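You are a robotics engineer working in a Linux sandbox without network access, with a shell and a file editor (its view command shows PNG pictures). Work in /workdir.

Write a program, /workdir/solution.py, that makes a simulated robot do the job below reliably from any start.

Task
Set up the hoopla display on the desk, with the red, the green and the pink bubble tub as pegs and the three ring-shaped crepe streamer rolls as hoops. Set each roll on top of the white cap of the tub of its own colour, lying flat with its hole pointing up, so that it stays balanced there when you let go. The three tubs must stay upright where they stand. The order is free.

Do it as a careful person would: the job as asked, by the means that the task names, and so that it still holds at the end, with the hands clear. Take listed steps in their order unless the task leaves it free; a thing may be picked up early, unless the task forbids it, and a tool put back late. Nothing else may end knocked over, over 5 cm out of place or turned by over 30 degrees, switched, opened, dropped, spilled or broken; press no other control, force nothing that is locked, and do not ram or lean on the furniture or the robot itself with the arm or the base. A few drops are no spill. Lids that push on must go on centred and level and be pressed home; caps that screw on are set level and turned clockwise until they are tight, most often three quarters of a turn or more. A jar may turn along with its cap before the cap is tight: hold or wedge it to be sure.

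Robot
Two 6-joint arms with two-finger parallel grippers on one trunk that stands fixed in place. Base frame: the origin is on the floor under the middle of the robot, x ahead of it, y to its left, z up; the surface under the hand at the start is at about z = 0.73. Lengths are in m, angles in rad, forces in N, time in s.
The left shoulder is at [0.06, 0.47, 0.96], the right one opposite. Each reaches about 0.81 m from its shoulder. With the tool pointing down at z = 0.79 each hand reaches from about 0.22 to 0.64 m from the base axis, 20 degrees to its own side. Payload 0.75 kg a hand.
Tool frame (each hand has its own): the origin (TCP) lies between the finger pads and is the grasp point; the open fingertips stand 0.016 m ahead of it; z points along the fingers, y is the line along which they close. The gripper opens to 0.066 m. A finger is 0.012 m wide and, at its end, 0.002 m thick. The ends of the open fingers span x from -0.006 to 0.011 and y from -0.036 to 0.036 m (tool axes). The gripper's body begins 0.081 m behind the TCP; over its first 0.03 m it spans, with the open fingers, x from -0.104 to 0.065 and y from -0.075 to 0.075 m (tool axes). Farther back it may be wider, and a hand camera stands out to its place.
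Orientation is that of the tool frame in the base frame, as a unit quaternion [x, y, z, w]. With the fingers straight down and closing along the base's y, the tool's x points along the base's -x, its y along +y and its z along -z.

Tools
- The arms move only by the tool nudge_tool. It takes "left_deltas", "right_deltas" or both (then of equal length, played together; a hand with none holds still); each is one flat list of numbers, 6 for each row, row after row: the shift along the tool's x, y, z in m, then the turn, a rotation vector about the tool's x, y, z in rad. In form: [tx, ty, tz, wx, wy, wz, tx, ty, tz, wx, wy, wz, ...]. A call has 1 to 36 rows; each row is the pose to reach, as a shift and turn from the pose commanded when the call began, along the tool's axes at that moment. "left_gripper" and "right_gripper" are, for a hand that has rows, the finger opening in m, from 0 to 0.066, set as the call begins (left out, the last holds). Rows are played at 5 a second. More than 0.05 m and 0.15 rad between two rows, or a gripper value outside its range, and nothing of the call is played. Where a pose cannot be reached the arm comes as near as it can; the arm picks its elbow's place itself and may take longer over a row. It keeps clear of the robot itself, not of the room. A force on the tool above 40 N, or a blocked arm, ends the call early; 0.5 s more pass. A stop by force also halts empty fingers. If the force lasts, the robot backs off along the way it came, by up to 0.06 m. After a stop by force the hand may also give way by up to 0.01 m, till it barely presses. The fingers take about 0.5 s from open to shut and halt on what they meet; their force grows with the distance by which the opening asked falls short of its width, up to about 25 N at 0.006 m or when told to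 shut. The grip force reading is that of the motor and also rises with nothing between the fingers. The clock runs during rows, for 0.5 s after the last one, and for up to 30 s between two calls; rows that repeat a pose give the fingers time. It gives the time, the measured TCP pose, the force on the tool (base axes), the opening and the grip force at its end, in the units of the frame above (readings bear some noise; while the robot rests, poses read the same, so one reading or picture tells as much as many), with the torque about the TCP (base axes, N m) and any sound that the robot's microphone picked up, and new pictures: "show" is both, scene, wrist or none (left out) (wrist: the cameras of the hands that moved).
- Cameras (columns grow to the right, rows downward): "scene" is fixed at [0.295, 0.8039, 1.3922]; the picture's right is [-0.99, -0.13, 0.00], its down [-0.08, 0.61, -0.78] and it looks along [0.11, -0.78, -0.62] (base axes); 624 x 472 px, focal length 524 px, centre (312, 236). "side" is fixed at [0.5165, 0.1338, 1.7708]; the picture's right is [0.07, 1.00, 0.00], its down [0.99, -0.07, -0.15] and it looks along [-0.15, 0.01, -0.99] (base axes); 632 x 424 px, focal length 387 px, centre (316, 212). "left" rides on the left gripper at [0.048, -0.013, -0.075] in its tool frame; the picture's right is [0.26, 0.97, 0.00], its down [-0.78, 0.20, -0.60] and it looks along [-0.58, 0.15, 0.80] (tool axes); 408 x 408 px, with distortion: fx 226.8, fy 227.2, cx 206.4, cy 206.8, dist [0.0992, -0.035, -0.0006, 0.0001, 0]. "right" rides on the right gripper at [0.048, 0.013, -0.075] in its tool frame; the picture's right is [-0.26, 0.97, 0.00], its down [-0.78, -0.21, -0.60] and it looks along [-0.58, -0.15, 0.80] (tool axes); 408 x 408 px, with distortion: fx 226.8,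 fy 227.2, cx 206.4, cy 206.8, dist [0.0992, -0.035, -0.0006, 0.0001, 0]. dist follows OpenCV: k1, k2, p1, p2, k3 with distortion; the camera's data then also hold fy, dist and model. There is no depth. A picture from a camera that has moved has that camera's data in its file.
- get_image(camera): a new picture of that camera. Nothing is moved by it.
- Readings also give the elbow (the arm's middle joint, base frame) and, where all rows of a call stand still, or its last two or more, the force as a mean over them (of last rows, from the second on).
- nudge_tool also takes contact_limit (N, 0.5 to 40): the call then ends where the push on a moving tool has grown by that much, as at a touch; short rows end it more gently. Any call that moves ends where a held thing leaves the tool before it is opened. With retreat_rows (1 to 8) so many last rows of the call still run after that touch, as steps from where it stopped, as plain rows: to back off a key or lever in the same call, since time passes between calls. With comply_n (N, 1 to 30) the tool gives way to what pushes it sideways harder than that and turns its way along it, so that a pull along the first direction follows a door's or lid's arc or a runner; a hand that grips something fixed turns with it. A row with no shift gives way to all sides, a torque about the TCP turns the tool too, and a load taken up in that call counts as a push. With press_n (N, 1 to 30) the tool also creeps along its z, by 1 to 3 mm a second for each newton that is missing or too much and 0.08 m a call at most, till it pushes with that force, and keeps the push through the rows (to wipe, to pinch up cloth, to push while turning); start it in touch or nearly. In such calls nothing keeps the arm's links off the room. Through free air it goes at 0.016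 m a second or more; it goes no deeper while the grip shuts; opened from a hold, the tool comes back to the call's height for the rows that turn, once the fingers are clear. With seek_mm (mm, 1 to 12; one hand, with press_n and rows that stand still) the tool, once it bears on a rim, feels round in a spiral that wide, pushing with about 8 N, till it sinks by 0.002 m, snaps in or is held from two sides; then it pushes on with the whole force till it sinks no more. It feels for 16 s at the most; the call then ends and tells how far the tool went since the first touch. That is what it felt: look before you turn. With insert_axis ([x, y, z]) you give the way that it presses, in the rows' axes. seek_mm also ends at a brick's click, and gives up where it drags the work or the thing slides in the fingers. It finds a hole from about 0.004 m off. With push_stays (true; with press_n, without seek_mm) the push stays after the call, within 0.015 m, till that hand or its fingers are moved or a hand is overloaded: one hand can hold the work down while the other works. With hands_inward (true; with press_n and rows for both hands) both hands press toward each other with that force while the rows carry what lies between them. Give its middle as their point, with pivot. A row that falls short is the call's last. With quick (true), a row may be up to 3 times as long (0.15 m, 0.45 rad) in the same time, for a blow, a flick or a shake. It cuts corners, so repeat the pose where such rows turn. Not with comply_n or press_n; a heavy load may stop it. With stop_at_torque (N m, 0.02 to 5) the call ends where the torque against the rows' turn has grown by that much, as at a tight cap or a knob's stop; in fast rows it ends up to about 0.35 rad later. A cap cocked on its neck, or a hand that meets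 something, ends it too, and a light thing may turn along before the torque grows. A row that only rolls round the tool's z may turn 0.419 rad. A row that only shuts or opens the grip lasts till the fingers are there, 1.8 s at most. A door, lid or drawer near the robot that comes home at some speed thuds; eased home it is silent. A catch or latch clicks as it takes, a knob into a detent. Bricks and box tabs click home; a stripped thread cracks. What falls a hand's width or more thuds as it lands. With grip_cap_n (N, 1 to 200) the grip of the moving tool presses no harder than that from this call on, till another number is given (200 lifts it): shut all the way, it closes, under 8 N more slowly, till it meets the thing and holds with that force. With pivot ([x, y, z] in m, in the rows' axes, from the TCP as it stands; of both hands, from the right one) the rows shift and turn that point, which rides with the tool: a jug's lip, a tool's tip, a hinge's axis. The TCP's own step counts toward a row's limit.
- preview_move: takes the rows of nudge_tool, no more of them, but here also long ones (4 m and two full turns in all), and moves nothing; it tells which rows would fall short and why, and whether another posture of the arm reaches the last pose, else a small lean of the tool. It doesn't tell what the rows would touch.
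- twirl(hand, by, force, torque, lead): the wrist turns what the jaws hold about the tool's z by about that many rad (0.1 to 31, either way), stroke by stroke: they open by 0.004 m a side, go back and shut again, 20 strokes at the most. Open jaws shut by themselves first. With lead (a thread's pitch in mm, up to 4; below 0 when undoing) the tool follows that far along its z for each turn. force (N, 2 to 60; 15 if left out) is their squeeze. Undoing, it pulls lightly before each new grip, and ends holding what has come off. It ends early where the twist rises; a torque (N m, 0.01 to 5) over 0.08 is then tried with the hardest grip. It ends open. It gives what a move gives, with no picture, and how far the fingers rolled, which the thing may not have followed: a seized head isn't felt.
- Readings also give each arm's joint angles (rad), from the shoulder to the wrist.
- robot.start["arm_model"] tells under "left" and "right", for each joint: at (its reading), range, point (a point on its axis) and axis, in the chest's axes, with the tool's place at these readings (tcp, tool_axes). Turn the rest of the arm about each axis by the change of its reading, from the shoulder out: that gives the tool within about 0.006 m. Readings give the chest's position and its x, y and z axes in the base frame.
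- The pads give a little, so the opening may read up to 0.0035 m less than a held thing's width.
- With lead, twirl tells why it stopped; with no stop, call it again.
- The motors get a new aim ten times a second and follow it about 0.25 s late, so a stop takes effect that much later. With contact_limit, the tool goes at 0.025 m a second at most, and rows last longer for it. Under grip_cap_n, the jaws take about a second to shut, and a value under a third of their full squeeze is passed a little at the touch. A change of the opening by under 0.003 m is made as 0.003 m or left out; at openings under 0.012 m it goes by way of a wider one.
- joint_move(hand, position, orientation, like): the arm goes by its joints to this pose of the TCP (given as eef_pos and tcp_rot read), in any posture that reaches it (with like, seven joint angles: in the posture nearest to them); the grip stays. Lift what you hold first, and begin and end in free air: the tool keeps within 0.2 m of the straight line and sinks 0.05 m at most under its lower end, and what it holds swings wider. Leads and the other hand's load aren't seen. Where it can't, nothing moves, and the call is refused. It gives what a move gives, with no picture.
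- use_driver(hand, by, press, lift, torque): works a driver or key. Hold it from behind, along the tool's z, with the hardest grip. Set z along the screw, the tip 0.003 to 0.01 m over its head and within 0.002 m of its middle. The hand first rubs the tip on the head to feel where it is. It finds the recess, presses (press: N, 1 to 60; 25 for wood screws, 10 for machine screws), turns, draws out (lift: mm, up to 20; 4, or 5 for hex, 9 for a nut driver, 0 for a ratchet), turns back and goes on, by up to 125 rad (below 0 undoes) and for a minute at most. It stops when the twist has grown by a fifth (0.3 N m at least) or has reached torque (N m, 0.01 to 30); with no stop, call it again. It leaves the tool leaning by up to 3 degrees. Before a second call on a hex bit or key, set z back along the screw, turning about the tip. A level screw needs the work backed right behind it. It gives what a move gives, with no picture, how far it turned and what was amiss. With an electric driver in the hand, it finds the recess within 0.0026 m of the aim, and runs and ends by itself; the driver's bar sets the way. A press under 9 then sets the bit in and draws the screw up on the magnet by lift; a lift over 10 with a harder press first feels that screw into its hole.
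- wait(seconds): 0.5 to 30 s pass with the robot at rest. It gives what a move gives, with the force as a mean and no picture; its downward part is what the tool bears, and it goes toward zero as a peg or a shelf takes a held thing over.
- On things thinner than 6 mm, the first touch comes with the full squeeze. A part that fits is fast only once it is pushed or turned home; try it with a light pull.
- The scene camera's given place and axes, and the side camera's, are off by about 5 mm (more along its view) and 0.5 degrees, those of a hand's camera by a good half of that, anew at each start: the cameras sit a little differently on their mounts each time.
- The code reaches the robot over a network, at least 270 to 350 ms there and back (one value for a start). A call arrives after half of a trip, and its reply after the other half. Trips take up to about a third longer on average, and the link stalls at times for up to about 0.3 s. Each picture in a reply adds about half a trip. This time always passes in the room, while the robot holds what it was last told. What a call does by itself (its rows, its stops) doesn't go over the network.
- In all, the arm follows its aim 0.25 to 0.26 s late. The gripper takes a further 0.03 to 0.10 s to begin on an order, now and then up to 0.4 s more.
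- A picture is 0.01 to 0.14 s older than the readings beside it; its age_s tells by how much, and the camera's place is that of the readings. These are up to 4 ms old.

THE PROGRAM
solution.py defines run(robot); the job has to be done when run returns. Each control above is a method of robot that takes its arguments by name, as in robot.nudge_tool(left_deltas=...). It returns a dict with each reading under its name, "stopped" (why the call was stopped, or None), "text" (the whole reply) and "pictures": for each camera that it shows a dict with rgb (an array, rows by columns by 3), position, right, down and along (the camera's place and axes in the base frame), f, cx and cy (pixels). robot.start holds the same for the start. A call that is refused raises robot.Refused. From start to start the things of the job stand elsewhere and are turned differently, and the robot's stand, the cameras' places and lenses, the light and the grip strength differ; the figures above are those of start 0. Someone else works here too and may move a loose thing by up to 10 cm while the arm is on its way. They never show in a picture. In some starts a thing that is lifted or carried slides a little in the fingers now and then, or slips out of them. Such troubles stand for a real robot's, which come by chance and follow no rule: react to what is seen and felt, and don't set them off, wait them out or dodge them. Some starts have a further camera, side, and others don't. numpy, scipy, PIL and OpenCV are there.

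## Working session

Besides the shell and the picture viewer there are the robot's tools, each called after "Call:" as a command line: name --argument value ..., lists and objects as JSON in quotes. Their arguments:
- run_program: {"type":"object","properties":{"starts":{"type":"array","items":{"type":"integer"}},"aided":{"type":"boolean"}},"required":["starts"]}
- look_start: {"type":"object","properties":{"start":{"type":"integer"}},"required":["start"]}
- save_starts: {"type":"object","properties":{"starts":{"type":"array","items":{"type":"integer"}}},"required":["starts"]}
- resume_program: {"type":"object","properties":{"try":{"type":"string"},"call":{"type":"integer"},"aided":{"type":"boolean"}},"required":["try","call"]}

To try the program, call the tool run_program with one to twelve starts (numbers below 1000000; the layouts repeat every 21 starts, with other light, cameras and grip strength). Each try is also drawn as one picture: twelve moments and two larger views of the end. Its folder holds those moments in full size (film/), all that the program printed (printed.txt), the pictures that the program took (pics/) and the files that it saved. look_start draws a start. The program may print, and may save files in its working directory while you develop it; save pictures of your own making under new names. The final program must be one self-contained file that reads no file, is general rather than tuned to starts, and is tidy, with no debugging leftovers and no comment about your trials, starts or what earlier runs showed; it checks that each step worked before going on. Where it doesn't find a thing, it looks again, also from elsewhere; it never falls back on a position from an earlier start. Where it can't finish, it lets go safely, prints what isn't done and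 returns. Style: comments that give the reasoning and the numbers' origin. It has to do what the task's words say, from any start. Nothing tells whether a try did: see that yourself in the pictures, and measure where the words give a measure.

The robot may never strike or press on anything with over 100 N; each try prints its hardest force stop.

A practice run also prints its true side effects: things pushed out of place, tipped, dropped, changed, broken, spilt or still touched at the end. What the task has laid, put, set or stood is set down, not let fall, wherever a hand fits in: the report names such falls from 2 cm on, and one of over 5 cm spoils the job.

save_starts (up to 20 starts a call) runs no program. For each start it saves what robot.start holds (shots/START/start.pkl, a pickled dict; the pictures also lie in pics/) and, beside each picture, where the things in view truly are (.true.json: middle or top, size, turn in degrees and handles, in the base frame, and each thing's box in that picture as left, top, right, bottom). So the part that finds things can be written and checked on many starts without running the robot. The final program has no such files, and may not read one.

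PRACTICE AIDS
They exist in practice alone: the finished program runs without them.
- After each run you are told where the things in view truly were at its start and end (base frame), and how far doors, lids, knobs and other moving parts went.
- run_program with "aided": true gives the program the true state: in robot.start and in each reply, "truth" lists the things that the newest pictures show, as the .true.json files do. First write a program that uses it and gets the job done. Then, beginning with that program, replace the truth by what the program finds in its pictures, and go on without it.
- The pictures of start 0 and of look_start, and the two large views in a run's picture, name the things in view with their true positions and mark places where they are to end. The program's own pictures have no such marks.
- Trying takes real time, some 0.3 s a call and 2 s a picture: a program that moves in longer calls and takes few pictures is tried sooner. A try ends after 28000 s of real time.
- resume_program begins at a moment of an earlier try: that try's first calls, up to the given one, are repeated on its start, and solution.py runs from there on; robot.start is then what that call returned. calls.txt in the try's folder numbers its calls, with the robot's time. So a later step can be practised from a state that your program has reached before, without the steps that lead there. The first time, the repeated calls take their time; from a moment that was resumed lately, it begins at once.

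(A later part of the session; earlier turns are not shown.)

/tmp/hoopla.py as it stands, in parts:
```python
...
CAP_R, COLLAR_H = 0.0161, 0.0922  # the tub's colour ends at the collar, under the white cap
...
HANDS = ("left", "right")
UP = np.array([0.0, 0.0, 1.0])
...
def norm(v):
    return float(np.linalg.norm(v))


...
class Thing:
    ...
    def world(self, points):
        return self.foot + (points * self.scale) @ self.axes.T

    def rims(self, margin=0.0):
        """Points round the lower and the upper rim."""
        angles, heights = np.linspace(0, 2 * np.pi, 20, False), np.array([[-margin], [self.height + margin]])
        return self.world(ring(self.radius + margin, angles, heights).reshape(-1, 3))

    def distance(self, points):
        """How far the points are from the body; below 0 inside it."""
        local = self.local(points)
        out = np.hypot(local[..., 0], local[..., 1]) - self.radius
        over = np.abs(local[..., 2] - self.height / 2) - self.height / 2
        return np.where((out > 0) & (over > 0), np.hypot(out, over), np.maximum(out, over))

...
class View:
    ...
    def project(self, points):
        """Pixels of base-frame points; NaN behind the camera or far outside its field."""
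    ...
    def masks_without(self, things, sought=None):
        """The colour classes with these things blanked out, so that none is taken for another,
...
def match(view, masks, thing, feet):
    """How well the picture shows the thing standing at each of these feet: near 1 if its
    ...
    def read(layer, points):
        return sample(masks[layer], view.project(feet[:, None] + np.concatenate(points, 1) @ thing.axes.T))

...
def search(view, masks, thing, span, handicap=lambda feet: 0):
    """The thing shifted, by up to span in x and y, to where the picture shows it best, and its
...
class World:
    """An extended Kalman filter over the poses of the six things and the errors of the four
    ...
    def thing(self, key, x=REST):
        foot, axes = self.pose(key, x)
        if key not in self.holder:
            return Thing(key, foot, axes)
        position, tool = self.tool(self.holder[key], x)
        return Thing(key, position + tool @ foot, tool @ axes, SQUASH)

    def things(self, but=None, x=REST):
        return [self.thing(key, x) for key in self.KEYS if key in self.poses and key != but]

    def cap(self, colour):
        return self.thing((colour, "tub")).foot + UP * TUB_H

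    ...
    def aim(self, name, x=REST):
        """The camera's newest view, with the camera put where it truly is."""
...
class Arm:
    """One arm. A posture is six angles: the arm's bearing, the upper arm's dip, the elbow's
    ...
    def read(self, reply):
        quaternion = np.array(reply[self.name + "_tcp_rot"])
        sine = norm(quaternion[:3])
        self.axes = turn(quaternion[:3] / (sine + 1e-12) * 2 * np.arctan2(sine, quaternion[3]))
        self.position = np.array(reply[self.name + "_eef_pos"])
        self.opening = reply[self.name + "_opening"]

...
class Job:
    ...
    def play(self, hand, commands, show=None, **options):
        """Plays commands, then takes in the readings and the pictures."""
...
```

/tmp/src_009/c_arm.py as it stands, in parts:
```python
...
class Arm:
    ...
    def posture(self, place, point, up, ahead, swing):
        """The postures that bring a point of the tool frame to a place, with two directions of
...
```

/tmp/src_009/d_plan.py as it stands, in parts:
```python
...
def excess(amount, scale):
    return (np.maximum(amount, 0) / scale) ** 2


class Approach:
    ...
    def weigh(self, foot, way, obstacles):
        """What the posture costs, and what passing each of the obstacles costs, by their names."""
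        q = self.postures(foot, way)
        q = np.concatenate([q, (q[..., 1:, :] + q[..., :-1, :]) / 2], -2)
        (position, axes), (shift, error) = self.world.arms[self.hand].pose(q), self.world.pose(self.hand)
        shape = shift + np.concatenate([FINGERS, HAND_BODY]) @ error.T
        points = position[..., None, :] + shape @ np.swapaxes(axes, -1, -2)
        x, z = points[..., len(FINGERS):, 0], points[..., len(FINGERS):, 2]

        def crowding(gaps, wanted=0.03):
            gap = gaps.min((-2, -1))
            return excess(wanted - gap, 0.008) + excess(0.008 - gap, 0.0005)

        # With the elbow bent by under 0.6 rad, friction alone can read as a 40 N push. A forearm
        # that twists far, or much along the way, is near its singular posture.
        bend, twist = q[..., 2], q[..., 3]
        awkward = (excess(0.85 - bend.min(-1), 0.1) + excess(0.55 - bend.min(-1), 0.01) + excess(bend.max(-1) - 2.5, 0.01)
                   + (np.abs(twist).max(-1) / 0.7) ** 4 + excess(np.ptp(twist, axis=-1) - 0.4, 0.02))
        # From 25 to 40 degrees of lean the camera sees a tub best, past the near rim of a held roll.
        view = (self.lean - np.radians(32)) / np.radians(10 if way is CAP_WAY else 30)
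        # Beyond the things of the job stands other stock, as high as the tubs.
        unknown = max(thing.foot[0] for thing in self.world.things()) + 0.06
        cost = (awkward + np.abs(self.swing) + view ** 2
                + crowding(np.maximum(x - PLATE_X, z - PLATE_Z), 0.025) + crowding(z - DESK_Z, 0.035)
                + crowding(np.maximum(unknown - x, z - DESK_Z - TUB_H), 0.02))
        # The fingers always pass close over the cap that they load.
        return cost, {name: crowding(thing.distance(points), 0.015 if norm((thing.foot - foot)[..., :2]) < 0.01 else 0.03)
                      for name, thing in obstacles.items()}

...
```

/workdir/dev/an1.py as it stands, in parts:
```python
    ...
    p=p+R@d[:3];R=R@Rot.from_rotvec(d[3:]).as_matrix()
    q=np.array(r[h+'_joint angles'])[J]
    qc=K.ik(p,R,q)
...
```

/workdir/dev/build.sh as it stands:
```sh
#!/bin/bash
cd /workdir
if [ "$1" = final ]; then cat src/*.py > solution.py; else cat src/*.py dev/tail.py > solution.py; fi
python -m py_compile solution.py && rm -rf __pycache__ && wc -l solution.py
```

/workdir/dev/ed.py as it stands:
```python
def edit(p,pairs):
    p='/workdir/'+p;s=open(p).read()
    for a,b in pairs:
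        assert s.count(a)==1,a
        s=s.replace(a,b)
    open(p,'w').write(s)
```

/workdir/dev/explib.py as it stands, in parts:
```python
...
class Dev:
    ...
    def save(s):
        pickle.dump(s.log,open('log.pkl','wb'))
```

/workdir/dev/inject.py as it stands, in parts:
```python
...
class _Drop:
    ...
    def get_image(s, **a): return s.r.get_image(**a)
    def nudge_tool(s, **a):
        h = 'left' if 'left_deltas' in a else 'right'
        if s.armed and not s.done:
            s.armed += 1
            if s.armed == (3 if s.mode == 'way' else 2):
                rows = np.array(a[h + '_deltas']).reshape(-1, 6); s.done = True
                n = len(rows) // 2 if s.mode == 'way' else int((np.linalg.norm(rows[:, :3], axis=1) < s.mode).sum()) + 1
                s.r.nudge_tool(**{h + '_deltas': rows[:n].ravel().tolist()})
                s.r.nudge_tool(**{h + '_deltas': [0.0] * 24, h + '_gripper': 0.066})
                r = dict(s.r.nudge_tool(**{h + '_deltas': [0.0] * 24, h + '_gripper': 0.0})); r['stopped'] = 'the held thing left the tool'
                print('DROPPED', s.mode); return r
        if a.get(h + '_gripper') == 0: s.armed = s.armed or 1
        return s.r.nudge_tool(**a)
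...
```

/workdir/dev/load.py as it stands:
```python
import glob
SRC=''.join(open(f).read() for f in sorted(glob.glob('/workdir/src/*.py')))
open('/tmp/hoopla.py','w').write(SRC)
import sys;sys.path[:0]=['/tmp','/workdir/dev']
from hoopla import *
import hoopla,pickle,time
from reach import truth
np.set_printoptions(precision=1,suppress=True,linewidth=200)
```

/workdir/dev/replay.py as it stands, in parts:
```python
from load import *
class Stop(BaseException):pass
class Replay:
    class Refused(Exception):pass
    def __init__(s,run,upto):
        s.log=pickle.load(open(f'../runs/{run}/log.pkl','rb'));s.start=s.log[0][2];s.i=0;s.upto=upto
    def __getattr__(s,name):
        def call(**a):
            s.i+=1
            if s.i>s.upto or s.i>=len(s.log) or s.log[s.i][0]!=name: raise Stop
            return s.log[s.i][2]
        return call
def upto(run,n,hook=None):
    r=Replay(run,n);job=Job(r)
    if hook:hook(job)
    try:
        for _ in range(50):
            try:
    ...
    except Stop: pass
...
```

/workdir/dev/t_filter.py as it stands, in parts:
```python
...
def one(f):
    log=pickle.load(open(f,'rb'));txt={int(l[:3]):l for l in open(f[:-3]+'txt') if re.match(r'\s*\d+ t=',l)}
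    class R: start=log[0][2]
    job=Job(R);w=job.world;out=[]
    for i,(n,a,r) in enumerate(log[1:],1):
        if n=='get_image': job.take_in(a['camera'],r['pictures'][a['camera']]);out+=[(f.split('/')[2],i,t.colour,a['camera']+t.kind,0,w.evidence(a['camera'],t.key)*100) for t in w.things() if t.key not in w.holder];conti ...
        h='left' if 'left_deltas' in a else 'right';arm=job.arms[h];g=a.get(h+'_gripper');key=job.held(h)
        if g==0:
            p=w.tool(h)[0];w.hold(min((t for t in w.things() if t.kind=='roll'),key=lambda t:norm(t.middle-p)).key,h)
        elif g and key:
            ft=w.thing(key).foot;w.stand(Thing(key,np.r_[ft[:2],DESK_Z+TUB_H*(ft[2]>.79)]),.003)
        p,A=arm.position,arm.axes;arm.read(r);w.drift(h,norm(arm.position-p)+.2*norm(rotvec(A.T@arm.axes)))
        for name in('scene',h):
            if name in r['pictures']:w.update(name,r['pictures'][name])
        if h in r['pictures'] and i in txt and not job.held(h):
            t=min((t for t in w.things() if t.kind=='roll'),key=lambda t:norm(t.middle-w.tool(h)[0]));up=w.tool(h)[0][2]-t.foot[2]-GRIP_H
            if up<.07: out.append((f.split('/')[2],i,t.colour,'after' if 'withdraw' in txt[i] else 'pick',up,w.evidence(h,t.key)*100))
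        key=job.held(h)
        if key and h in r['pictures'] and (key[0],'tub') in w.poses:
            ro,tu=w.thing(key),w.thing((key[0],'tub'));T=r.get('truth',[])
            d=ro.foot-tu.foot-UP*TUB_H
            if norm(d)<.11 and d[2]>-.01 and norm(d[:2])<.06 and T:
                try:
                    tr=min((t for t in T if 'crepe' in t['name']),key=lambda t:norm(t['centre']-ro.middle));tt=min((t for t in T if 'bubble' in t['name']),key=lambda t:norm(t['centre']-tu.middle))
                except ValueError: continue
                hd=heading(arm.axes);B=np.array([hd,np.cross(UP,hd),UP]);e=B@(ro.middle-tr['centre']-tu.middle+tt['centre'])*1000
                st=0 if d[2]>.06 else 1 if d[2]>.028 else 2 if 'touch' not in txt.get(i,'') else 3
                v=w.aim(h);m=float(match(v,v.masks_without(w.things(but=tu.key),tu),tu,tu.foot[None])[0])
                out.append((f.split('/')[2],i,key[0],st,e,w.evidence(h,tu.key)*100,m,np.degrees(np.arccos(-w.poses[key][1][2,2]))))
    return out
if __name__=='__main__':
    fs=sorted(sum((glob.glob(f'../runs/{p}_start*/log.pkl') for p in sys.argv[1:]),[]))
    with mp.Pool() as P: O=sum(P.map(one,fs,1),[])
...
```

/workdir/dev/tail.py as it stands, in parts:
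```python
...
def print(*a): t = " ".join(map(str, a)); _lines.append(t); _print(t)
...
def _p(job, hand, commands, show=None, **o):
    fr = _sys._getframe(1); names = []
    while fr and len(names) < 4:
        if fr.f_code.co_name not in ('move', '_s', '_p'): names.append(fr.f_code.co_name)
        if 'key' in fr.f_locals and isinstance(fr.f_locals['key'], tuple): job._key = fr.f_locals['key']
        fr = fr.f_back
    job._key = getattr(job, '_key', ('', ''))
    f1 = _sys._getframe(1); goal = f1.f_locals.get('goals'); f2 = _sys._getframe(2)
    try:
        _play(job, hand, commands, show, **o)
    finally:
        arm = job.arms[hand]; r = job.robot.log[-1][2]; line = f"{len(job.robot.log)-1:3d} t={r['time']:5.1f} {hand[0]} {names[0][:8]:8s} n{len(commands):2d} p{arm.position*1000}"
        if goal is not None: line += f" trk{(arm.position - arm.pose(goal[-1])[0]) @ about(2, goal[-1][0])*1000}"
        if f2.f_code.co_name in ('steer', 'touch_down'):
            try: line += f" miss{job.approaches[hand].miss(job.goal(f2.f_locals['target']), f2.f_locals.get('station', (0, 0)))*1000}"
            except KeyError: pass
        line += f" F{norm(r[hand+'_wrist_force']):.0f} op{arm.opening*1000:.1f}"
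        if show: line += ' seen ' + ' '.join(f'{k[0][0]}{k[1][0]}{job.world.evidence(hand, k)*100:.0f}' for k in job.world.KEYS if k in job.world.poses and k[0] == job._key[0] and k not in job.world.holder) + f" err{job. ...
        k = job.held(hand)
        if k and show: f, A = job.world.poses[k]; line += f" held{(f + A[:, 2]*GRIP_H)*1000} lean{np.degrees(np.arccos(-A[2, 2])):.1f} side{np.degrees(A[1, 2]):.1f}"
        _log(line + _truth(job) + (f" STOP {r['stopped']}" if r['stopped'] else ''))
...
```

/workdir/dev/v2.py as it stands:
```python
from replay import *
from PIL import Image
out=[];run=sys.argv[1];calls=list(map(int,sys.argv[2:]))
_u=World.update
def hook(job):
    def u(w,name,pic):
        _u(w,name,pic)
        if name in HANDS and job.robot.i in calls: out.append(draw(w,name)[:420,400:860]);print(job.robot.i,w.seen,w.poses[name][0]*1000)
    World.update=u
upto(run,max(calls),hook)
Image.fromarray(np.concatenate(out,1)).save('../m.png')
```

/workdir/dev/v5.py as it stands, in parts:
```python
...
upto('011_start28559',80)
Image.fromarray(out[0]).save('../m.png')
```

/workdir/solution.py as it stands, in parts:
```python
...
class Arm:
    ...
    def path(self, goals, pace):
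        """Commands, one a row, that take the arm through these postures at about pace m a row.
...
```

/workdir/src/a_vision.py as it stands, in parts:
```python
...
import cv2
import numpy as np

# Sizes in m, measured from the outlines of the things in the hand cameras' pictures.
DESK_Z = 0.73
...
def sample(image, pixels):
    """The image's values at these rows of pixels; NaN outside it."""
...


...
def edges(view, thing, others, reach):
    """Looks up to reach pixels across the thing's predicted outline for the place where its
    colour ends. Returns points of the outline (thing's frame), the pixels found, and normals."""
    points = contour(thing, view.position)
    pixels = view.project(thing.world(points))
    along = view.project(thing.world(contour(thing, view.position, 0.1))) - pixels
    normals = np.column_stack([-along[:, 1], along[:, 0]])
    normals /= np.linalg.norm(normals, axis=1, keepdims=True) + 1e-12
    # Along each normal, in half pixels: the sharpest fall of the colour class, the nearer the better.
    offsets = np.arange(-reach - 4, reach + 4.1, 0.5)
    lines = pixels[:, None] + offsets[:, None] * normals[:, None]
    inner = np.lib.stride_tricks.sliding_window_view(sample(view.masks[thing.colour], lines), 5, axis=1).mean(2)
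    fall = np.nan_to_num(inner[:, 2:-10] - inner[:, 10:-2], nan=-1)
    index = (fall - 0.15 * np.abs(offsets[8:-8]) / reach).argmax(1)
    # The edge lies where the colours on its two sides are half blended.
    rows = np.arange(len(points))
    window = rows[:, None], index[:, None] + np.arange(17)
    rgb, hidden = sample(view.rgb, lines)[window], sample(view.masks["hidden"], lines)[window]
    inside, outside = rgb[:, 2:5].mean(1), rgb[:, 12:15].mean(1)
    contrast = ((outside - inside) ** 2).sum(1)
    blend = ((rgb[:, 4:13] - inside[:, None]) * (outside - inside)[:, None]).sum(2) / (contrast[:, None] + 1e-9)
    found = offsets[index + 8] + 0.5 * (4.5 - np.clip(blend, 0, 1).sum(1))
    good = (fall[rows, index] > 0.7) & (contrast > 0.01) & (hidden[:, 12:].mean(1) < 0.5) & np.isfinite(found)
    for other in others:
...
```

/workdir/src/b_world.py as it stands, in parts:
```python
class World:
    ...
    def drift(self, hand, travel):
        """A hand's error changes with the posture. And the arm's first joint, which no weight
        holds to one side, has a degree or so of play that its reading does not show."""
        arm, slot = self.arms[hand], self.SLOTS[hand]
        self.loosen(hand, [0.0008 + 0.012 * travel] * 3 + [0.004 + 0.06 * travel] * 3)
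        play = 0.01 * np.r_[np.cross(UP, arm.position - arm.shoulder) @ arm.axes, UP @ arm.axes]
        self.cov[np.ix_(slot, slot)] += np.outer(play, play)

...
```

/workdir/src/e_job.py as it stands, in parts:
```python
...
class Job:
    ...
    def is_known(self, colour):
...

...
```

```bash
cd /workdir/dev && grep -B2 -A5 "MOVED ('pink'" ../runs/012_start1/log.txt | sed -e 's/ err\[[^]]*\]\[[^]]*\]//' -e 's/  */ /g' | cut -c1-220; cat > v6.py <<'EOF'
from replay import *
from PIL import Image
out=[];run=sys.argv[1]
_s=World.sight
def s(w,name,key):
    t=w.thing(key);v=w.aim(name);u0=v.project(t.middle);r=_s(w,name,key);t2=w.thing(key)
    if norm(t2.foot-t.foot)>.005:
        v=w.aim(name);M=v.masks_without(w.things(but=key),t);print(name,key,(t2.foot-t.foot)*1000,match(v,M,t,np.array([t.foot,t2.foot]))*100,norm(t.middle-v.position))
        im=cv2.resize((v.rgb*255).astype(np.uint8),None,fx=2,fy=2,interpolation=cv2.INTER_CUBIC)
        for T,c in((t,(0,0,255)),(t2,(0,255,255))):
            for p in v.project(T.rims()):
                if np.isfinite(p).all():cv2.circle(im,tuple(((p+.5)*2).astype(int)),1,c,-1)
        if key[1]=='tub':out.append(im)
    return r
World.sight=s
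try: upto(run,200)
except Exception as e: print(repr(e))
Image.fromarray(out[0]).save('../m.png')
EOF
python v6.py 012_start1
```

```text
 31 t=105.3 r steer n20 p[ 296. -200.1 943.5] trk[0.6 3.7 2.8] miss[ 4.9 -6.1 -2.6] F7 op65.9 seen gr100 gt99 gr[ 346. -152. 752.] t0 e[0.9 5.5 0. ] gt[493. 51. 782.] t0 e[0.7 5.7 0.4]
 32 t=109.2 r steer n11 p[ 303. -190.4 856.9] trk[ 1.8 -1.6 0.5] miss[2.2 1. 1. ] F8 op65.9 seen gr100 gt100 gr[ 346. -152. 752.] t0 e[0.9 5.4 0.1] gt[493. 51. 782.] t0 e[0.7 6. 0.4]
MOVED ('pink', 'tub') [12. 39. 0.]
 33 t=112.0 r steer n 7 p[ 310.8 -179.2 816. ] trk[ 0.7 1.7 -0. ] miss[ -0.4 -16. -1. ] F11 op65.9 seen gr100 gt100 gr[ 346. -152. 752.] t0 e[1.5 6.2 0.1] gt[493. 51. 782.] t0 e[0.8 7.2 0.5]
 34 t=114.3 r steer n 5 p[ 299.9 -170.7 815.7] trk[-0.9 -1.6 -1.6] miss[-0.9 -2. -1.2] F10 op65.9 seen gr100 gt100 gr[ 346. -152. 752.] t0 e[1.6 6.1 0.1] gt[493. 51. 782.] t0 e[0.7 7.4 0.5]
 35 t=116.9 r steer n 7 p[ 304.7 -159.1 791.1] trk[1.1 2. 2. ] miss[1.6 5.8 2.4] F12 op65.9 seen gr100 gt100 gr[ 346. -152. 752.] t0 e[1.4 6.2 0.1] gt[493. 51. 782.] t0 e[0.9 7.3 0.5]
 36 t=118.9 r steer n 4 p[ 310.2 -162.5 789.8] trk[ 2.1 -1.3 1. ] miss[ 2.7 -1.7 1.1] F10 op65.9 seen gr100 gt100 gr[ 346. -152. 752.] t0 e[1.5 6.2 0.1] gt[493. 51. 782.] t0 e[0.8 7.5 0.5]
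 37 t=121.8 r steer n 8 p[ 324.3 -143.6 763.7] trk[-3.7 0.1 -2.9] miss[-4.6 -1.3 -2.9] F12 op65.9 seen gr100 gt100 gr[ 345. -150. 752.] t0 e[2.4 4.8 0.1] gt[493. 51. 782.] t0 e[0.7 7.5 0.5]
7 the green roll is not seen where it was
19 the held thing left the tool
right ('pink', 'tub') [12. 39.  0.] [-8.2 74.2] 0.36827298993297597
```

View /workdir/m.png

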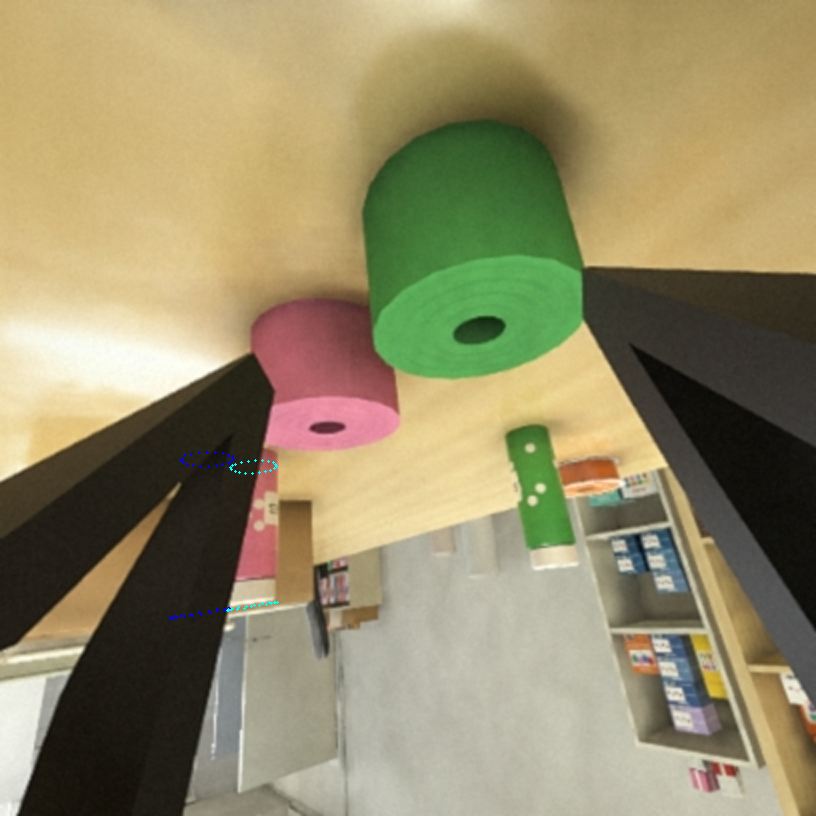

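```bash
cd /workdir/dev && cat > an_play.py <<'EOF'
from load import *
import glob,re
rows=[]
for f in sorted(sum((glob.glob(f'../runs/{p}_start*/log.pkl') for p in('008','009','010','011','012')),[])):
    log=pickle.load(open(f,'rb'));txt={int(l[:3]):l for l in open(f[:-3]+'txt') if re.match(r'\s*\d+ t=',l)}
    arms={h:Arm(log[0][2],h) for h in HANDS};prev={};q0={h:log[0][2][h+'_joint angles'][0] for h in HANDS}
    for i,(n,a,r) in enumerate(log):
        if n!='nudge_tool':continue
        h='left' if 'left_deltas' in a else 'right';arm=arms[h];arm.read(r);l=txt.get(i,'');m=re.search(r'err\[([^]]*)\]\[([^]]*)\]',l)
        q=r[h+'_joint angles'][0];dq=q-q0[h];q0[h]=q
        side=np.cross(UP,arm.position-arm.shoulder);tq=np.array(r[h+'_wrist_force'])@side+r[h+'_ft_torque'][2]
        if not m: 
            if 'park' in l: prev.pop(h,None)
            continue
        e=np.array(m[1].split(),float)*1e-3;lat=(arm.axes@e)@side/(side@side)
        cur=(lat,tq,dq,arm.position.copy(),i)
        if h in prev and prev[h][4]==i-1 and norm(arm.position-prev[h][3])<.12 and 'steer' in l: rows.append((f.split('/')[2],h,i,lat-prev[h][0],tq-prev[h][1],dq,prev[h][2],norm(side),tq,prev[h][1]))
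        prev[h]=cur
pickle.dump(rows,open('/tmp/play.pkl','wb'))
A=np.array([r[3:] for r in rows]);mm=np.abs(A[:,0]*A[:,4])*1000;print(len(A),np.percentile(mm,[50,90,99,100]))
print('corr with torque change',np.corrcoef(A[:,0],A[:,1])[0,1].round(2),'with direction change',np.corrcoef(A[:,0],np.sign(A[:,2])-np.sign(A[:,3]))[0,1].round(2))
for k in np.argsort(-mm)[:14]: r=rows[k];print(r[:3],f'jump {mm[k]:.1f} mm {r[3]*1000:.0f} mrad; torque {r[9]:.2f}->{r[8]:.2f}; dq {r[6]*1000:.0f},{r[5]*1000:.0f}')
import matplotlib;matplotlib.use('Agg');import matplotlib.pyplot as plt
fig,ax=plt.subplots(1,2,figsize=(11,4));ax[0].plot(A[:,1],A[:,0]*1000,'.');ax[1].plot(np.clip(A[:,2],-.05,.05),A[:,0]*1000,'.');plt.savefig('../m.png',dpi=80)
EOF
python an_play.py
```

```text
1181 [ 0.5  2.4  6.  15.4]
corr with torque change -0.04 with direction change -0.05
('012_start1', 'right', 33) jump 15.4 mm -40 mrad; torque 0.04->0.29; dq -4,5
('009_start22', 'right', 46) jump 11.5 mm -26 mrad; torque -0.25->0.71; dq 4,-5
('010_start503917', 'right', 41) jump 10.5 mm -23 mrad; torque -0.30->0.44; dq 2,-10
('010_start739959', 'right', 7) jump 10.1 mm -29 mrad; torque -0.35->0.37; dq 7,-5
('008_start7', 'left', 13) jump 9.0 mm 24 mrad; torque -1.82->0.74; dq -844,47
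('008_start16', 'left', 15) jump 8.5 mm -29 mrad; torque -0.32->0.25; dq 5,40
('012_start1', 'right', 53) jump 8.3 mm -18 mrad; torque 0.08->0.61; dq 3,2
('011_start395149', 'right', 53) jump 6.9 mm -16 mrad; torque -0.31->-0.44; dq -5,272
('008_start14', 'left', 52) jump 6.7 mm 18 mrad; torque -0.27->0.14; dq -203,-24
('010_start503917', 'right', 40) jump 6.5 mm 14 mrad; torque 0.10->-0.30; dq 8,2
('008_start13', 'right', 35) jump 6.3 mm 13 mrad; torque 0.35->0.48; dq 0,-267
('010_start81866', 'left', 6) jump 6.1 mm -17 mrad; torque 0.53->0.07; dq 728,-40
('011_start349852', 'right', 46) jump 6.0 mm -14 mrad; torque 0.19->-0.35; dq 0,291
('009_start20', 'right', 49) jump 6.0 mm 10 mrad; torque -0.48->0.39; dq 2,-30Traceback (most recent call last):
  File "/workdir/dev/an_play.py", line 23, in <module>
    import matplotlib;matplotlib.use('Agg');import matplotlib.pyplot as plt
    ^^^^^^^^^^^^^^^^^
ModuleNotFoundError: No module named 'matplotlib'
```

```bash
cd /workdir/dev && python - <<'EOF'
from ed import edit
edit('src/b_world.py',[('play = 0.01 *','play = 0.015 *'),('has a degree or so of play','has a degree or two of play')])
EOF
export OMP_NUM_THREADS=1 OPENBLAS_NUM_THREADS=1; python t_filter.py 007 008 009 010 011 | tail -14 | grep -v ' [01] 5' | cut -c1-100; python v6.py 012_start1 2>&1 | head -4
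```

```text
red   2 59 mean [0.2 0.2 0.2] std [0.9 0.8 0.7] max [3.6 2.7 2. ] seen 11 [43.1 60.4 82.5] match [-3
red   3 52 mean [0.3 0.4 0.7] std [1.1 1.  0.8] max [3.7 3.2 2.6] seen 24 [47.5 62.8 85.6] match [-3
green 2 53 mean [-0.1  0.1 -0.2] std [0.7 0.6 0.8] max [2.3 2.6 3. ] seen 8 [64.  89.  97.2] match [
green 3 52 mean [-0.1  0.2  0.3] std [0.7 0.7 1. ] max [1.8 2.4 3.1] seen 11 [59.  85.3 98.9] match 
pink  2 55 mean [-0.2  0.1 -0.4] std [0.9 0.5 1.1] max [3.8 1.2 2.8] seen 15 [50.  86.  98.7] match 
pink  3 52 mean [-0.3  0.   0.2] std [1.1 0.6 1.1] max [5.9 1.2 2.8] seen 26 [44.8 80.1 98.1] match 
rms [0.83, 0.66, 0.92]
('011_start656052', 19, 'pink', 3, array([-5.9,  0.8, -2.8]), nan, 0.3125, np.float64(26.90623401004
7 the green roll is not seen where it was
19 the held thing left the tool
Traceback (most recent call last):
  File "/workdir/dev/v6.py", line 18, in <module>
```

```bash
cd /workdir/dev && python - <<'EOF'
import pickle,numpy as np
np.set_printoptions(precision=1,suppress=True)
for x in pickle.load(open('/tmp/O.pkl','rb')):
    if len(x)>6 and x[0]=='011_start656052' and x[2]=='pink':print(x[1:5])
EOF
sed -i 's/\[:420,400:860\]/[:420,380:840]/' v2.py; python v2.py 011_start656052 13 14 15 19 2>&1 | tail -1; sed -i 's/,w.seen//' v2.py;  python v2.py 011_start656052 13 14 15 19
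```

```text
(14, 'pink', 0, array([-6.3, -1.7, -3.4]))
(15, 'pink', 1, array([-5.1, -1. , -3.5]))
(16, 'pink', 2, array([-3.8,  0.1, -2.4]))
(19, 'pink', 3, array([-5.9,  0.8, -2.8]))
AttributeError: 'World' object has no attribute 'seen'
13 [ 0.8 -1.4  4.5]
14 [ 3.8 -9.   6.6]
15 [ 3.3 -9.5  7. ]
19 [ 4.5 -7.1  7.4]
```

View /workdir/m.png

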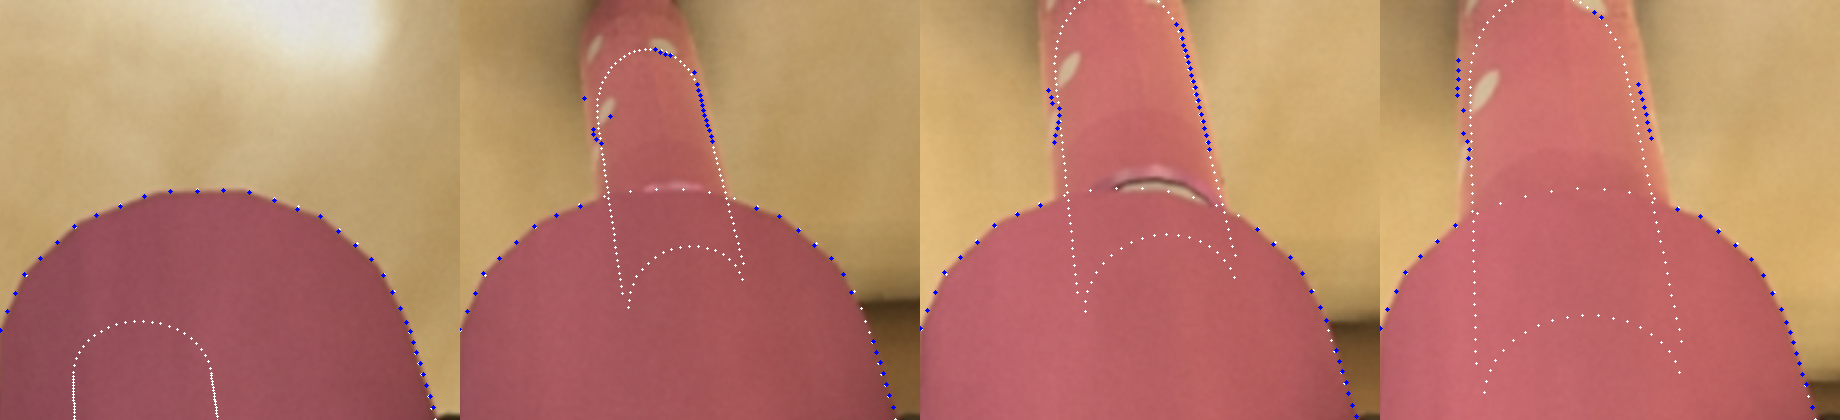

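```bash
cd /workdir/dev && python - <<'EOF'
from ed import edit
edit('src/a_vision.py',[('''    # Along each normal, in half pixels: the sharpest fall of the colour class, the nearer the better.
    offsets = np.arange(-reach - 4, reach + 4.1, 0.5)
    lines = pixels[:, None] + offsets[:, None] * normals[:, None]
    inner = np.lib.stride_tricks.sliding_window_view(sample(view.masks[thing.colour], lines), 5, axis=1).mean(2)
    fall = np.nan_to_num(inner[:, 2:-10] - inner[:, 10:-2], nan=-1)
    index = (fall - 0.15 * np.abs(offsets[8:-8]) / reach).argmax(1)
''','''    # Along each normal, in half pixels: the sharpest fall of the colour class, the nearer the better.
    # The colour must stay away for 10 px, since a tub has white bubbles of about that size on it.
    offsets = np.arange(-reach - 4, reach + 11.1, 0.5)
    lines = pixels[:, None] + offsets[:, None] * normals[:, None]
    colour = sliding_window_view(sample(view.masks[thing.colour], lines), 5, axis=1).mean(2)
    fall = np.nan_to_num(colour[:, 2:-24] - sliding_window_view(colour[:, 10:], 17, axis=1).max(2), nan=-1)
    index = (fall - 0.15 * np.abs(offsets[8:-22]) / reach).argmax(1)
'''),('import numpy as np\n','import numpy as np\nfrom numpy.lib.stride_tricks import sliding_window_view\n')])
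EOF
export OMP_NUM_THREADS=1 OPENBLAS_NUM_THREADS=1; python t_filter.py 007 008 009 010 011 | sed -n '16,$p' | cut -c1-100
```

```text
red   0 52 mean [ 0.2 -0.2  0.1] std [1.3 1.9 1.1] max [4.1 8.1 3. ] seen 11 [45.7 56.1 71.4] match 
red   1 52 mean [0.2 0.1 0.4] std [0.9 0.8 0.9] max [3.1 1.6 3.3] seen 5 [50.6 57.8 82.3] match [ 1.
red   2 59 mean [0.2 0.3 0.3] std [0.9 0.7 0.8] max [3.4 1.8 3.1] seen 11 [43.1 60.9 82.3] match [-3
red   3 52 mean [0.3 0.4 0.8] std [1.1 0.9 0.9] max [3.8 2.5 4.7] seen 23 [47.5 63.3 83.4] match [-3
green 0 52 mean [-0.1  0.1 -0.3] std [0.9 0.8 0.9] max [3.3 2.8 3.5] seen 14 [22.6 71.1 95.1] match 
green 1 52 mean [-0.1 -0.  -0.2] std [0.6 0.4 0.8] max [2.1 0.9 2.7] seen 7 [34.7 68.  95.5] match [
green 2 53 mean [-0.1  0.1 -0.2] std [0.6 0.5 0.8] max [1.4 1.6 3. ] seen 7 [64.  87.3 96.8] match [
green 3 52 mean [-0.   0.2  0.4] std [0.7 0.6 0.9] max [1.6 2.4 3.1] seen 10 [59.  84.6 98.7] match 
pink  0 52 mean [-0.1 -0.1 -0.3] std [1.1 1.  1.1] max [2.2 3.4 3.4] seen 9 [31.8 61.5 93.3] match [
pink  1 52 mean [-0.2 -0.  -0.3] std [0.7 0.6 1. ] max [1.8 1.7 3.1] seen 7 [53.4 79.8 97.1] match [
pink  2 55 mean [-0.2  0.1 -0.4] std [0.8 0.5 1.1] max [2.  1.2 3.5] seen 14 [49.7 86.8 98.6] match 
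pink  3 52 mean [-0.2  0.   0.3] std [0.8 0.7 1.1] max [2.2 1.4 3. ] seen 26 [45.9 80.5 98.1] match 
rms [0.8, 0.61, 0.95]
```

```bash
cd /workdir && dev/build.sh final && awk 'length>120{print FILENAME": "FNR": "length": "$0}' src/*.py; python - <<'EOF'
import ast,re,collections,glob,os
src=open('solution.py').read();t=ast.parse(src)
names=collections.Counter(re.findall(r'[A-Za-z_]\w*',src))
defs=[n.name for n in ast.walk(t) if isinstance(n,(ast.FunctionDef,ast.ClassDef))]+[n.id for n in ast.walk(t) if isinstance(n,ast.Name) and isinstance(n.ctx,ast.Store)]+[n.attr for n in ast.walk(t) if isinstance(n,ast.Attribute) and isinstance(n.ctx,ast.Store)]
print('single use:',sorted({d for d in defs if names[d]==1}))
for f in ast.walk(t):
    if isinstance(f,ast.FunctionDef):
        st={n.id for n in ast.walk(f) if isinstance(n,ast.Name) and isinstance(n.ctx,ast.Store)}|{a.arg for a in f.args.args};ld={n.id for n in ast.walk(f) if isinstance(n,ast.Name) and isinstance(n.ctx,ast.Load)}
        if st-ld-{'_','self'}:print(f.name,st-ld-{'_','self'})
R=glob.glob('runs/0*_start*');print(len(R),'without side:',[r for r in R if os.path.isdir(r+'/pics') and not os.path.exists(r+'/pics/000_side.png')])
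EOF
```

```text
1049 solution.py
src/c_arm.py: 68: 122:         dip = -np.arctan2(z, np.hypot(x, y)) - np.arctan2(self.fore * np.sin(bend), self.upper + self.fore * np.cos(bend))
src/d_plan.py: 93: 122:         awkward = (excess(0.85 - bend.min(-1), 0.1) + excess(0.55 - bend.min(-1), 0.01) + excess(bend.max(-1) - 2.5, 0.01)
src/d_plan.py: 103: 122:         return cost, {name: crowding(thing.distance(points), 0.015 if norm((thing.foot - foot)[..., :2]) < 0.01 else 0.03)
src/e_job.py: 143: 124:         return self.is_known(colour) and key not in world.holder and norm(world.thing(key).foot - world.cap(colour)) < CAP_R
single use: ['run']
65 without side: []
```

```bash
cd /workdir/dev && python - <<'EOF'
from ed import edit
edit('src/c_arm.py',[('''        dip = -np.arctan2(z, np.hypot(x, y)) - np.arctan2(self.fore * np.sin(bend), self.upper + self.fore * np.cos(bend))
''','''        dip = (-np.arctan2(z, np.hypot(x, y))
               - np.arctan2(self.fore * np.sin(bend), self.upper + self.fore * np.cos(bend)))
''')])
edit('src/d_plan.py',[('''        # With the elbow bent by under 0.6 rad, friction alone can read as a 40 N push. A forearm
        # that twists far, or much along the way, is near its singular posture.
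        bend, twist = q[..., 2], q[..., 3]
        awkward = (excess(0.85 - bend.min(-1), 0.1) + excess(0.55 - bend.min(-1), 0.01) + excess(bend.max(-1) - 2.5, 0.01)
''','''        # With the elbow bent by under 0.6 rad, friction alone can read as a 40 N push; at 2.5 rad it is
        # near its stop. A forearm that twists far, or much along the way, is near its singular posture.
        least, most, twist = q[..., 2].min(-1), q[..., 2].max(-1), q[..., 3]
        awkward = (excess(0.85 - least, 0.1) + excess(0.55 - least, 0.01) + excess(most - 2.5, 0.01)
'''),('''        return cost, {name: crowding(thing.distance(points), 0.015 if norm((thing.foot - foot)[..., :2]) < 0.01 else 0.03)
                      for name, thing in obstacles.items()}
''','''        below = {name for name, thing in obstacles.items() if norm((thing.foot - foot)[..., :2]) < 0.01}
        return cost, {name: crowding(thing.distance(points), 0.015 if name in below else 0.03)
                      for name, thing in obstacles.items()}
''')])
edit('src/e_job.py',[('''        return self.is_known(colour) and key not in world.holder and norm(world.thing(key).foot - world.cap(colour)) < CAP_R
''','''        return (self.is_known(colour) and key not in world.holder
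                and norm(world.thing(key).foot - world.cap(colour)) < CAP_R)
''')])
EOF
python - <<'EOF'
from load import *
import glob
np.set_printoptions(precision=2)
P=[]
for f in sorted(glob.glob('../runs/0[01]*_start*/log.pkl'))[6:]:
    try: d=pickle.load(open(f,'rb'))[0][2];P.append(np.r_[d['left_eef_pos'],d['right_eef_pos'],d['chest position']])
    except Exception as e: print(f,e)
P=np.array(P);print(len(P),P.min(0),P.max(0),sep='\n');print(d['arm_model']['left']['range'])
EOF
```

```text
56
[ 0.28  0.    0.93  0.26 -0.39  0.96 -0.   -0.    0.96]
[ 0.44  0.74  1.08  0.48 -0.01  1.09  0.    0.    0.96]
[[-3.05433, 3.05433], [-1.81514, 1.22173], [0.0, 0.0], [0.03491, 3.10669], [-3.05433, 3.05433], [-1.8326, 2.19911], [-3.05433, 3.05433]]
```

```bash
cd /workdir/dev && python - <<'EOF'
from ed import edit
edit('src/d_plan.py',[('''friction alone can read as a 40 N push; at 2.5 rad it is
        # near its stop. A forearm that twists far, or much along the way, is near its singular posture.''','''friction alone can read as a 40 N push; by over 2.5 rad the
        # arm folds up on itself. A forearm that twists far, or much on the way, is near its singular posture.''')])
EOF
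cat > noside.py <<'EOF'


# ======== development only: a start without the side camera ========
class _NoSide:
    def __init__(s, robot):
        s.r, s.Refused = robot, robot.Refused
        s.start = dict(robot.start); s.start['pictures'] = {k: v for k, v in robot.start['pictures'].items() if k != 'side'}
    def get_image(s, camera):
        assert camera != 'side'
        return s.r.get_image(camera=camera)
    def nudge_tool(s, **a): return s.r.nudge_tool(**a)
_run2 = run
def run(robot): _run2(_NoSide(robot))
EOF
./build.sh && cat noside.py >> ../solution.py; python -c "
import random
random.seed(6)
print([21*random.randrange(500,45000)+l for l in [0,3,5,6,9,11,13,16]])"
```

```text
1123 solution.py
[800205, 121383, 678032, 370551, 61182, 11120, 210853, 922714]
```

Call:
run_program --starts '[800205,121383,678032,370551,61182,11120,210853,922714]' --aided true

```text
start 800205: the program ran to its end; ended at 234 s after 76 calls; force stops 0; side effects: none; picture: runs/013_start800205/film.png
truly, at the start (base frame, m): crepe streamer roll middle [0.398, 0.245, 0.752], turned 22.0 degrees; bubble tub middle [0.328, 0.385, 0.782], turned -93.0 degrees; crepe streamer roll middle [0.401, 0.093, 0.752], turned 45.0 degrees; bubble tub middle [0.701, 0.217, 0.782], turned -141.0 degrees; crepe streamer roll middle [0.49, -0.157, 0.752], turned -45.0 degrees; bubble tub middle [0.544, 0.106, 0.782], turned -176.0 degrees; ribbon spool middle [0.67, 0.376, 0.743], turned -90.0 degrees
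truly, at the end (base frame, m): crepe streamer roll middle [0.327, 0.386, 0.857], turned 42.0 degrees; bubble tub middle [0.328, 0.385, 0.782], turned -93.0 degrees; crepe streamer roll middle [0.701, 0.217, 0.857], turned 74.0 degrees; bubble tub middle [0.701, 0.217, 0.782], turned -141.0 degrees; crepe streamer roll middle [0.541, 0.103, 0.857], turned -3.0 degrees; bubble tub middle [0.544, 0.106, 0.782], turned -176.0 degrees
truly, parts that move: second chair seat turns from 0 (shut) to 360 (open) degrees: 0 at the start, 0 to 0 on the way, 0 at the end
All three rolls stand on their tubs.

start 121383: the program ran to its end; ended at 245 s after 80 calls; force stops 1, the hardest at 45 N; side effects: none; picture: runs/013_start121383/film.png
truly, at the start (base frame, m): crepe streamer roll middle [0.299, 0.155, 0.752], turned -79.0 degrees; bubble tub middle [0.295, -0.002, 0.782], turned 110.0 degrees; crepe streamer roll middle [0.33, -0.087, 0.752], turned -119.0 degrees; bubble tub middle [0.408, -0.086, 0.782], turned 116.0 degrees; crepe streamer roll middle [0.412, -0.293, 0.752], turned -149.0 degrees; bubble tub middle [0.483, -0.177, 0.782], turned -50.0 degrees; ribbon spool middle [0.543, 0.16, 0.743], turned -90.0 degrees
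truly, at the end (base frame, m): crepe streamer roll middle [0.296, -0.001, 0.857], turned 27.0 degrees; bubble tub middle [0.295, -0.002, 0.782], turned 110.0 degrees; crepe streamer roll middle [0.462, -0.12, 0.752], turned -128.0 degrees; bubble tub middle [0.412, -0.079, 0.782], turned 117.0 degrees; crepe streamer roll middle [0.488, -0.172, 0.857], turned -132.0 degrees; bubble tub middle [0.485, -0.177, 0.782], turned -52.0 degrees
truly, parts that move: second chair seat turns from 0 (shut) to 360 (open) degrees: 0 at the start, 0 to 0 on the way, 0 at the end
MOVED ('pink', 'roll') [ 37.5 -12.    0. ]
Planning anew: what the hand was making for has been moved.
MOVED ('green', 'roll') [ 79.5 -73.5   0. ]
Planning anew: what the hand was making for has been moved.
Planning anew: stopped in row 22 (right hand): the force on the tool passed its limit at 45 N (the readings are from after the stop); the commanded pose is now the measured one.
MOVED ('green', 'roll') [45.  49.5  0. ]
Planning anew: what the hand was making for has been moved.
Planning anew: no hand can get the green roll to its tub.
Planning anew: no hand can get the green roll to its tub.
Not done: no roll on the tub in green.

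start 678032: the program ran to its end; ended at 260 s after 77 calls; force stops 0; side effects: none; picture: runs/013_start678032/film.png
truly, at the start (base frame, m): crepe streamer roll middle [0.468, -0.004, 0.752], turned 163.0 degrees; bubble tub middle [0.318, 0.212, 0.782], turned -47.0 degrees; crepe streamer roll middle [0.33, 0.109, 0.752], turned 105.0 degrees; bubble tub middle [0.54, 0.076, 0.782], turned -179.0 degrees; crepe streamer roll middle [0.407, -0.193, 0.752], turned -144.0 degrees; bubble tub middle [0.577, -0.04, 0.782], turned -81.0 degrees; ribbon spool middle [0.575, 0.21, 0.743], turned -90.0 degrees
truly, at the end (base frame, m): crepe streamer roll middle [0.32, 0.213, 0.857], turned 151.0 degrees; bubble tub middle [0.318, 0.212, 0.782], turned -47.0 degrees; crepe streamer roll middle [0.54, 0.075, 0.857], turned 102.0 degrees; bubble tub middle [0.54, 0.076, 0.782], turned -179.0 degrees; crepe streamer roll middle [0.577, -0.04, 0.857], turned -143.0 degrees; bubble tub middle [0.577, -0.04, 0.782], turned -81.0 degrees
truly, parts that move: second chair seat turns from 0 (shut) to 360 (open) degrees: 0 at the start, 0 to 0 on the way, 0 at the end
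MOVED ('green', 'roll') [-16.5 -24.    0. ]
Planning anew: what the hand was making for has been moved.
MOVED ('green', 'roll') [-22.5 -36.    0. ]
All three rolls stand on their tubs.

start 370551: the program ran to its end; ended at 251 s after 79 calls; force stops 0; side effects: none; picture: runs/013_start370551/film.png
truly, at the start (base frame, m): crepe streamer roll middle [0.624, 0.119, 0.752], turned -90.0 degrees; bubble tub middle [0.486, -0.11, 0.782], turned 60.0 degrees; crepe streamer roll middle [0.378, -0.052, 0.752], turned 5.0 degrees; bubble tub middle [0.521, -0.05, 0.782], turned 79.0 degrees; crepe streamer roll middle [0.591, -0.435, 0.752], turned 152.0 degrees; bubble tub middle [0.641, -0.17, 0.782], turned 97.0 degrees
truly, at the end (base frame, m): crepe streamer roll middle [0.484, -0.112, 0.857], turned -135.0 degrees; bubble tub middle [0.486, -0.11, 0.782], turned 60.0 degrees; crepe streamer roll middle [0.525, -0.048, 0.857], turned 4.0 degrees; bubble tub middle [0.521, -0.05, 0.782], turned 79.0 degrees; crepe streamer roll middle [0.64, -0.168, 0.857], turned 176.0 degrees; bubble tub middle [0.641, -0.17, 0.782], turned 97.0 degrees
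truly, parts that move: second chair seat turns from 0 (shut) to 360 (open) degrees: 0 at the start, 0 to 0 on the way, 0 at the end
MOVED ('green', 'roll') [  0.  -55.5   0. ]
Planning anew: what the hand was making for has been moved.
All three rolls stand on their tubs.

start 61182: the program ran to its end; ended at 170 s after 56 calls; force stops 0; side effects: none; picture: runs/013_start61182/film.png
truly, at the start (base frame, m): crepe streamer roll middle [0.589, 0.306, 0.752], turned 97.0 degrees; bubble tub middle [0.489, 0.201, 0.782], turned -174.0 degrees; crepe streamer roll middle [0.377, 0.078, 0.752], turned -134.0 degrees; bubble tub middle [0.61, -0.04, 0.782], turned -166.0 degrees; crepe streamer roll middle [0.577, -0.248, 0.752], turned -97.0 degrees; bubble tub middle [0.523, -0.066, 0.782], turned 56.0 degrees
truly, at the end (base frame, m): crepe streamer roll middle [0.487, 0.203, 0.857], turned 83.0 degrees; bubble tub middle [0.489, 0.201, 0.782], turned -174.0 degrees; crepe streamer roll middle [0.61, -0.04, 0.857], turned -157.0 degrees; bubble tub middle [0.61, -0.04, 0.782], turned -166.0 degrees; crepe streamer roll middle [0.522, -0.066, 0.857], turned -79.0 degrees; bubble tub middle [0.523, -0.066, 0.782], turned 56.0 degrees
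truly, parts that move: second chair seat turns from 0 (shut) to 360 (open) degrees: 0 at the start, 0 to 0 on the way, 0 at the end
All three rolls stand on their tubs.

start 11120: the program ran to its end; ended at 227 s after 72 calls; force stops 0; side effects: none; picture: runs/013_start11120/film.png
truly, at the start (base frame, m): crepe streamer roll middle [0.475, 0.11, 0.752], turned -4.0 degrees; bubble tub middle [0.374, 0.058, 0.782], turned -110.0 degrees; crepe streamer roll middle [0.295, -0.012, 0.752], turned -16.0 degrees; bubble tub middle [0.581, 0.075, 0.782], turned 81.0 degrees; crepe streamer roll middle [0.363, -0.122, 0.752], turned -157.0 degrees; bubble tub middle [0.617, -0.179, 0.782], turned 45.0 degrees; ribbon spool middle [0.623, 0.21, 0.743], turned -90.0 degrees
truly, at the end (base frame, m): crepe streamer roll middle [0.373, 0.058, 0.857], turned 15.0 degrees; bubble tub middle [0.374, 0.058, 0.782], turned -110.0 degrees; crepe streamer roll middle [0.581, 0.076, 0.857], turned -36.0 degrees; bubble tub middle [0.581, 0.075, 0.782], turned 80.0 degrees; crepe streamer roll middle [0.617, -0.179, 0.857], turned 180.0 degrees; bubble tub middle [0.617, -0.179, 0.782], turned 45.0 degrees
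All three rolls stand on their tubs.

start 210853: the program ran to its end; ended at 222 s after 71 calls; force stops 0; side effects: none; picture: runs/013_start210853/film.png
truly, at the start (base frame, m): crepe streamer roll middle [0.565, -0.045, 0.752], turned 76.0 degrees; bubble tub middle [0.279, -0.158, 0.782], turned -96.0 degrees; crepe streamer roll middle [0.333, -0.334, 0.752], turned -117.0 degrees; bubble tub middle [0.564, -0.276, 0.782], turned 60.0 degrees; crepe streamer roll middle [0.478, -0.349, 0.752], turned 164.0 degrees; bubble tub middle [0.491, -0.265, 0.782], turned 54.0 degrees
truly, at the end (base frame, m): crepe streamer roll middle [0.275, -0.163, 0.857], turned 94.0 degrees; bubble tub middle [0.279, -0.158, 0.782], turned -96.0 degrees; crepe streamer roll middle [0.563, -0.277, 0.857], turned -100.0 degrees; bubble tub middle [0.564, -0.276, 0.782], turned 60.0 degrees; crepe streamer roll middle [0.488, -0.267, 0.857], turned 172.0 degrees; bubble tub middle [0.491, -0.265, 0.782], turned 54.0 degrees
truly, parts that move: second chair seat turns from 0 (shut) to 360 (open) degrees: 0 at the start, 0 to 0 on the way, 0 at the end
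MOVED ('green', 'roll') [ 30. -87.   0.]
Planning anew: what the hand was making for has been moved.
Planning anew: the way in is not as free as it seemed.
MOVED ('pink', 'tub') [ -6. 105.   0.]
All three rolls stand on their tubs.

start 922714: the program ran to its end; ended at 188 s after 59 calls; force stops 0; side effects: none; picture: runs/013_start922714/film.png
truly, at the start (base frame, m): crepe streamer roll middle [0.391, 0.198, 0.752], turned -78.0 degrees; bubble tub middle [0.268, 0.226, 0.782], turned 115.0 degrees; crepe streamer roll middle [0.325, -0.083, 0.752], turned 48.0 degrees; bubble tub middle [0.356, 0.035, 0.782], turned 13.0 degrees; crepe streamer roll middle [0.303, -0.196, 0.752], turned 33.0 degrees; bubble tub middle [0.419, -0.127, 0.782], turned -89.0 degrees; ribbon spool middle [0.546, 0.21, 0.743], turned -90.0 degrees
truly, at the end (base frame, m): crepe streamer roll middle [0.264, 0.222, 0.857], turned 160.0 degrees; bubble tub middle [0.268, 0.226, 0.782], turned 115.0 degrees; crepe streamer roll middle [0.355, 0.035, 0.857], turned 26.0 degrees; bubble tub middle [0.356, 0.035, 0.782], turned 13.0 degrees; crepe streamer roll middle [0.419, -0.126, 0.857], turned -47.0 degrees; bubble tub middle [0.419, -0.127, 0.782], turned -89.0 degrees
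All three rolls stand on their tubs.
```

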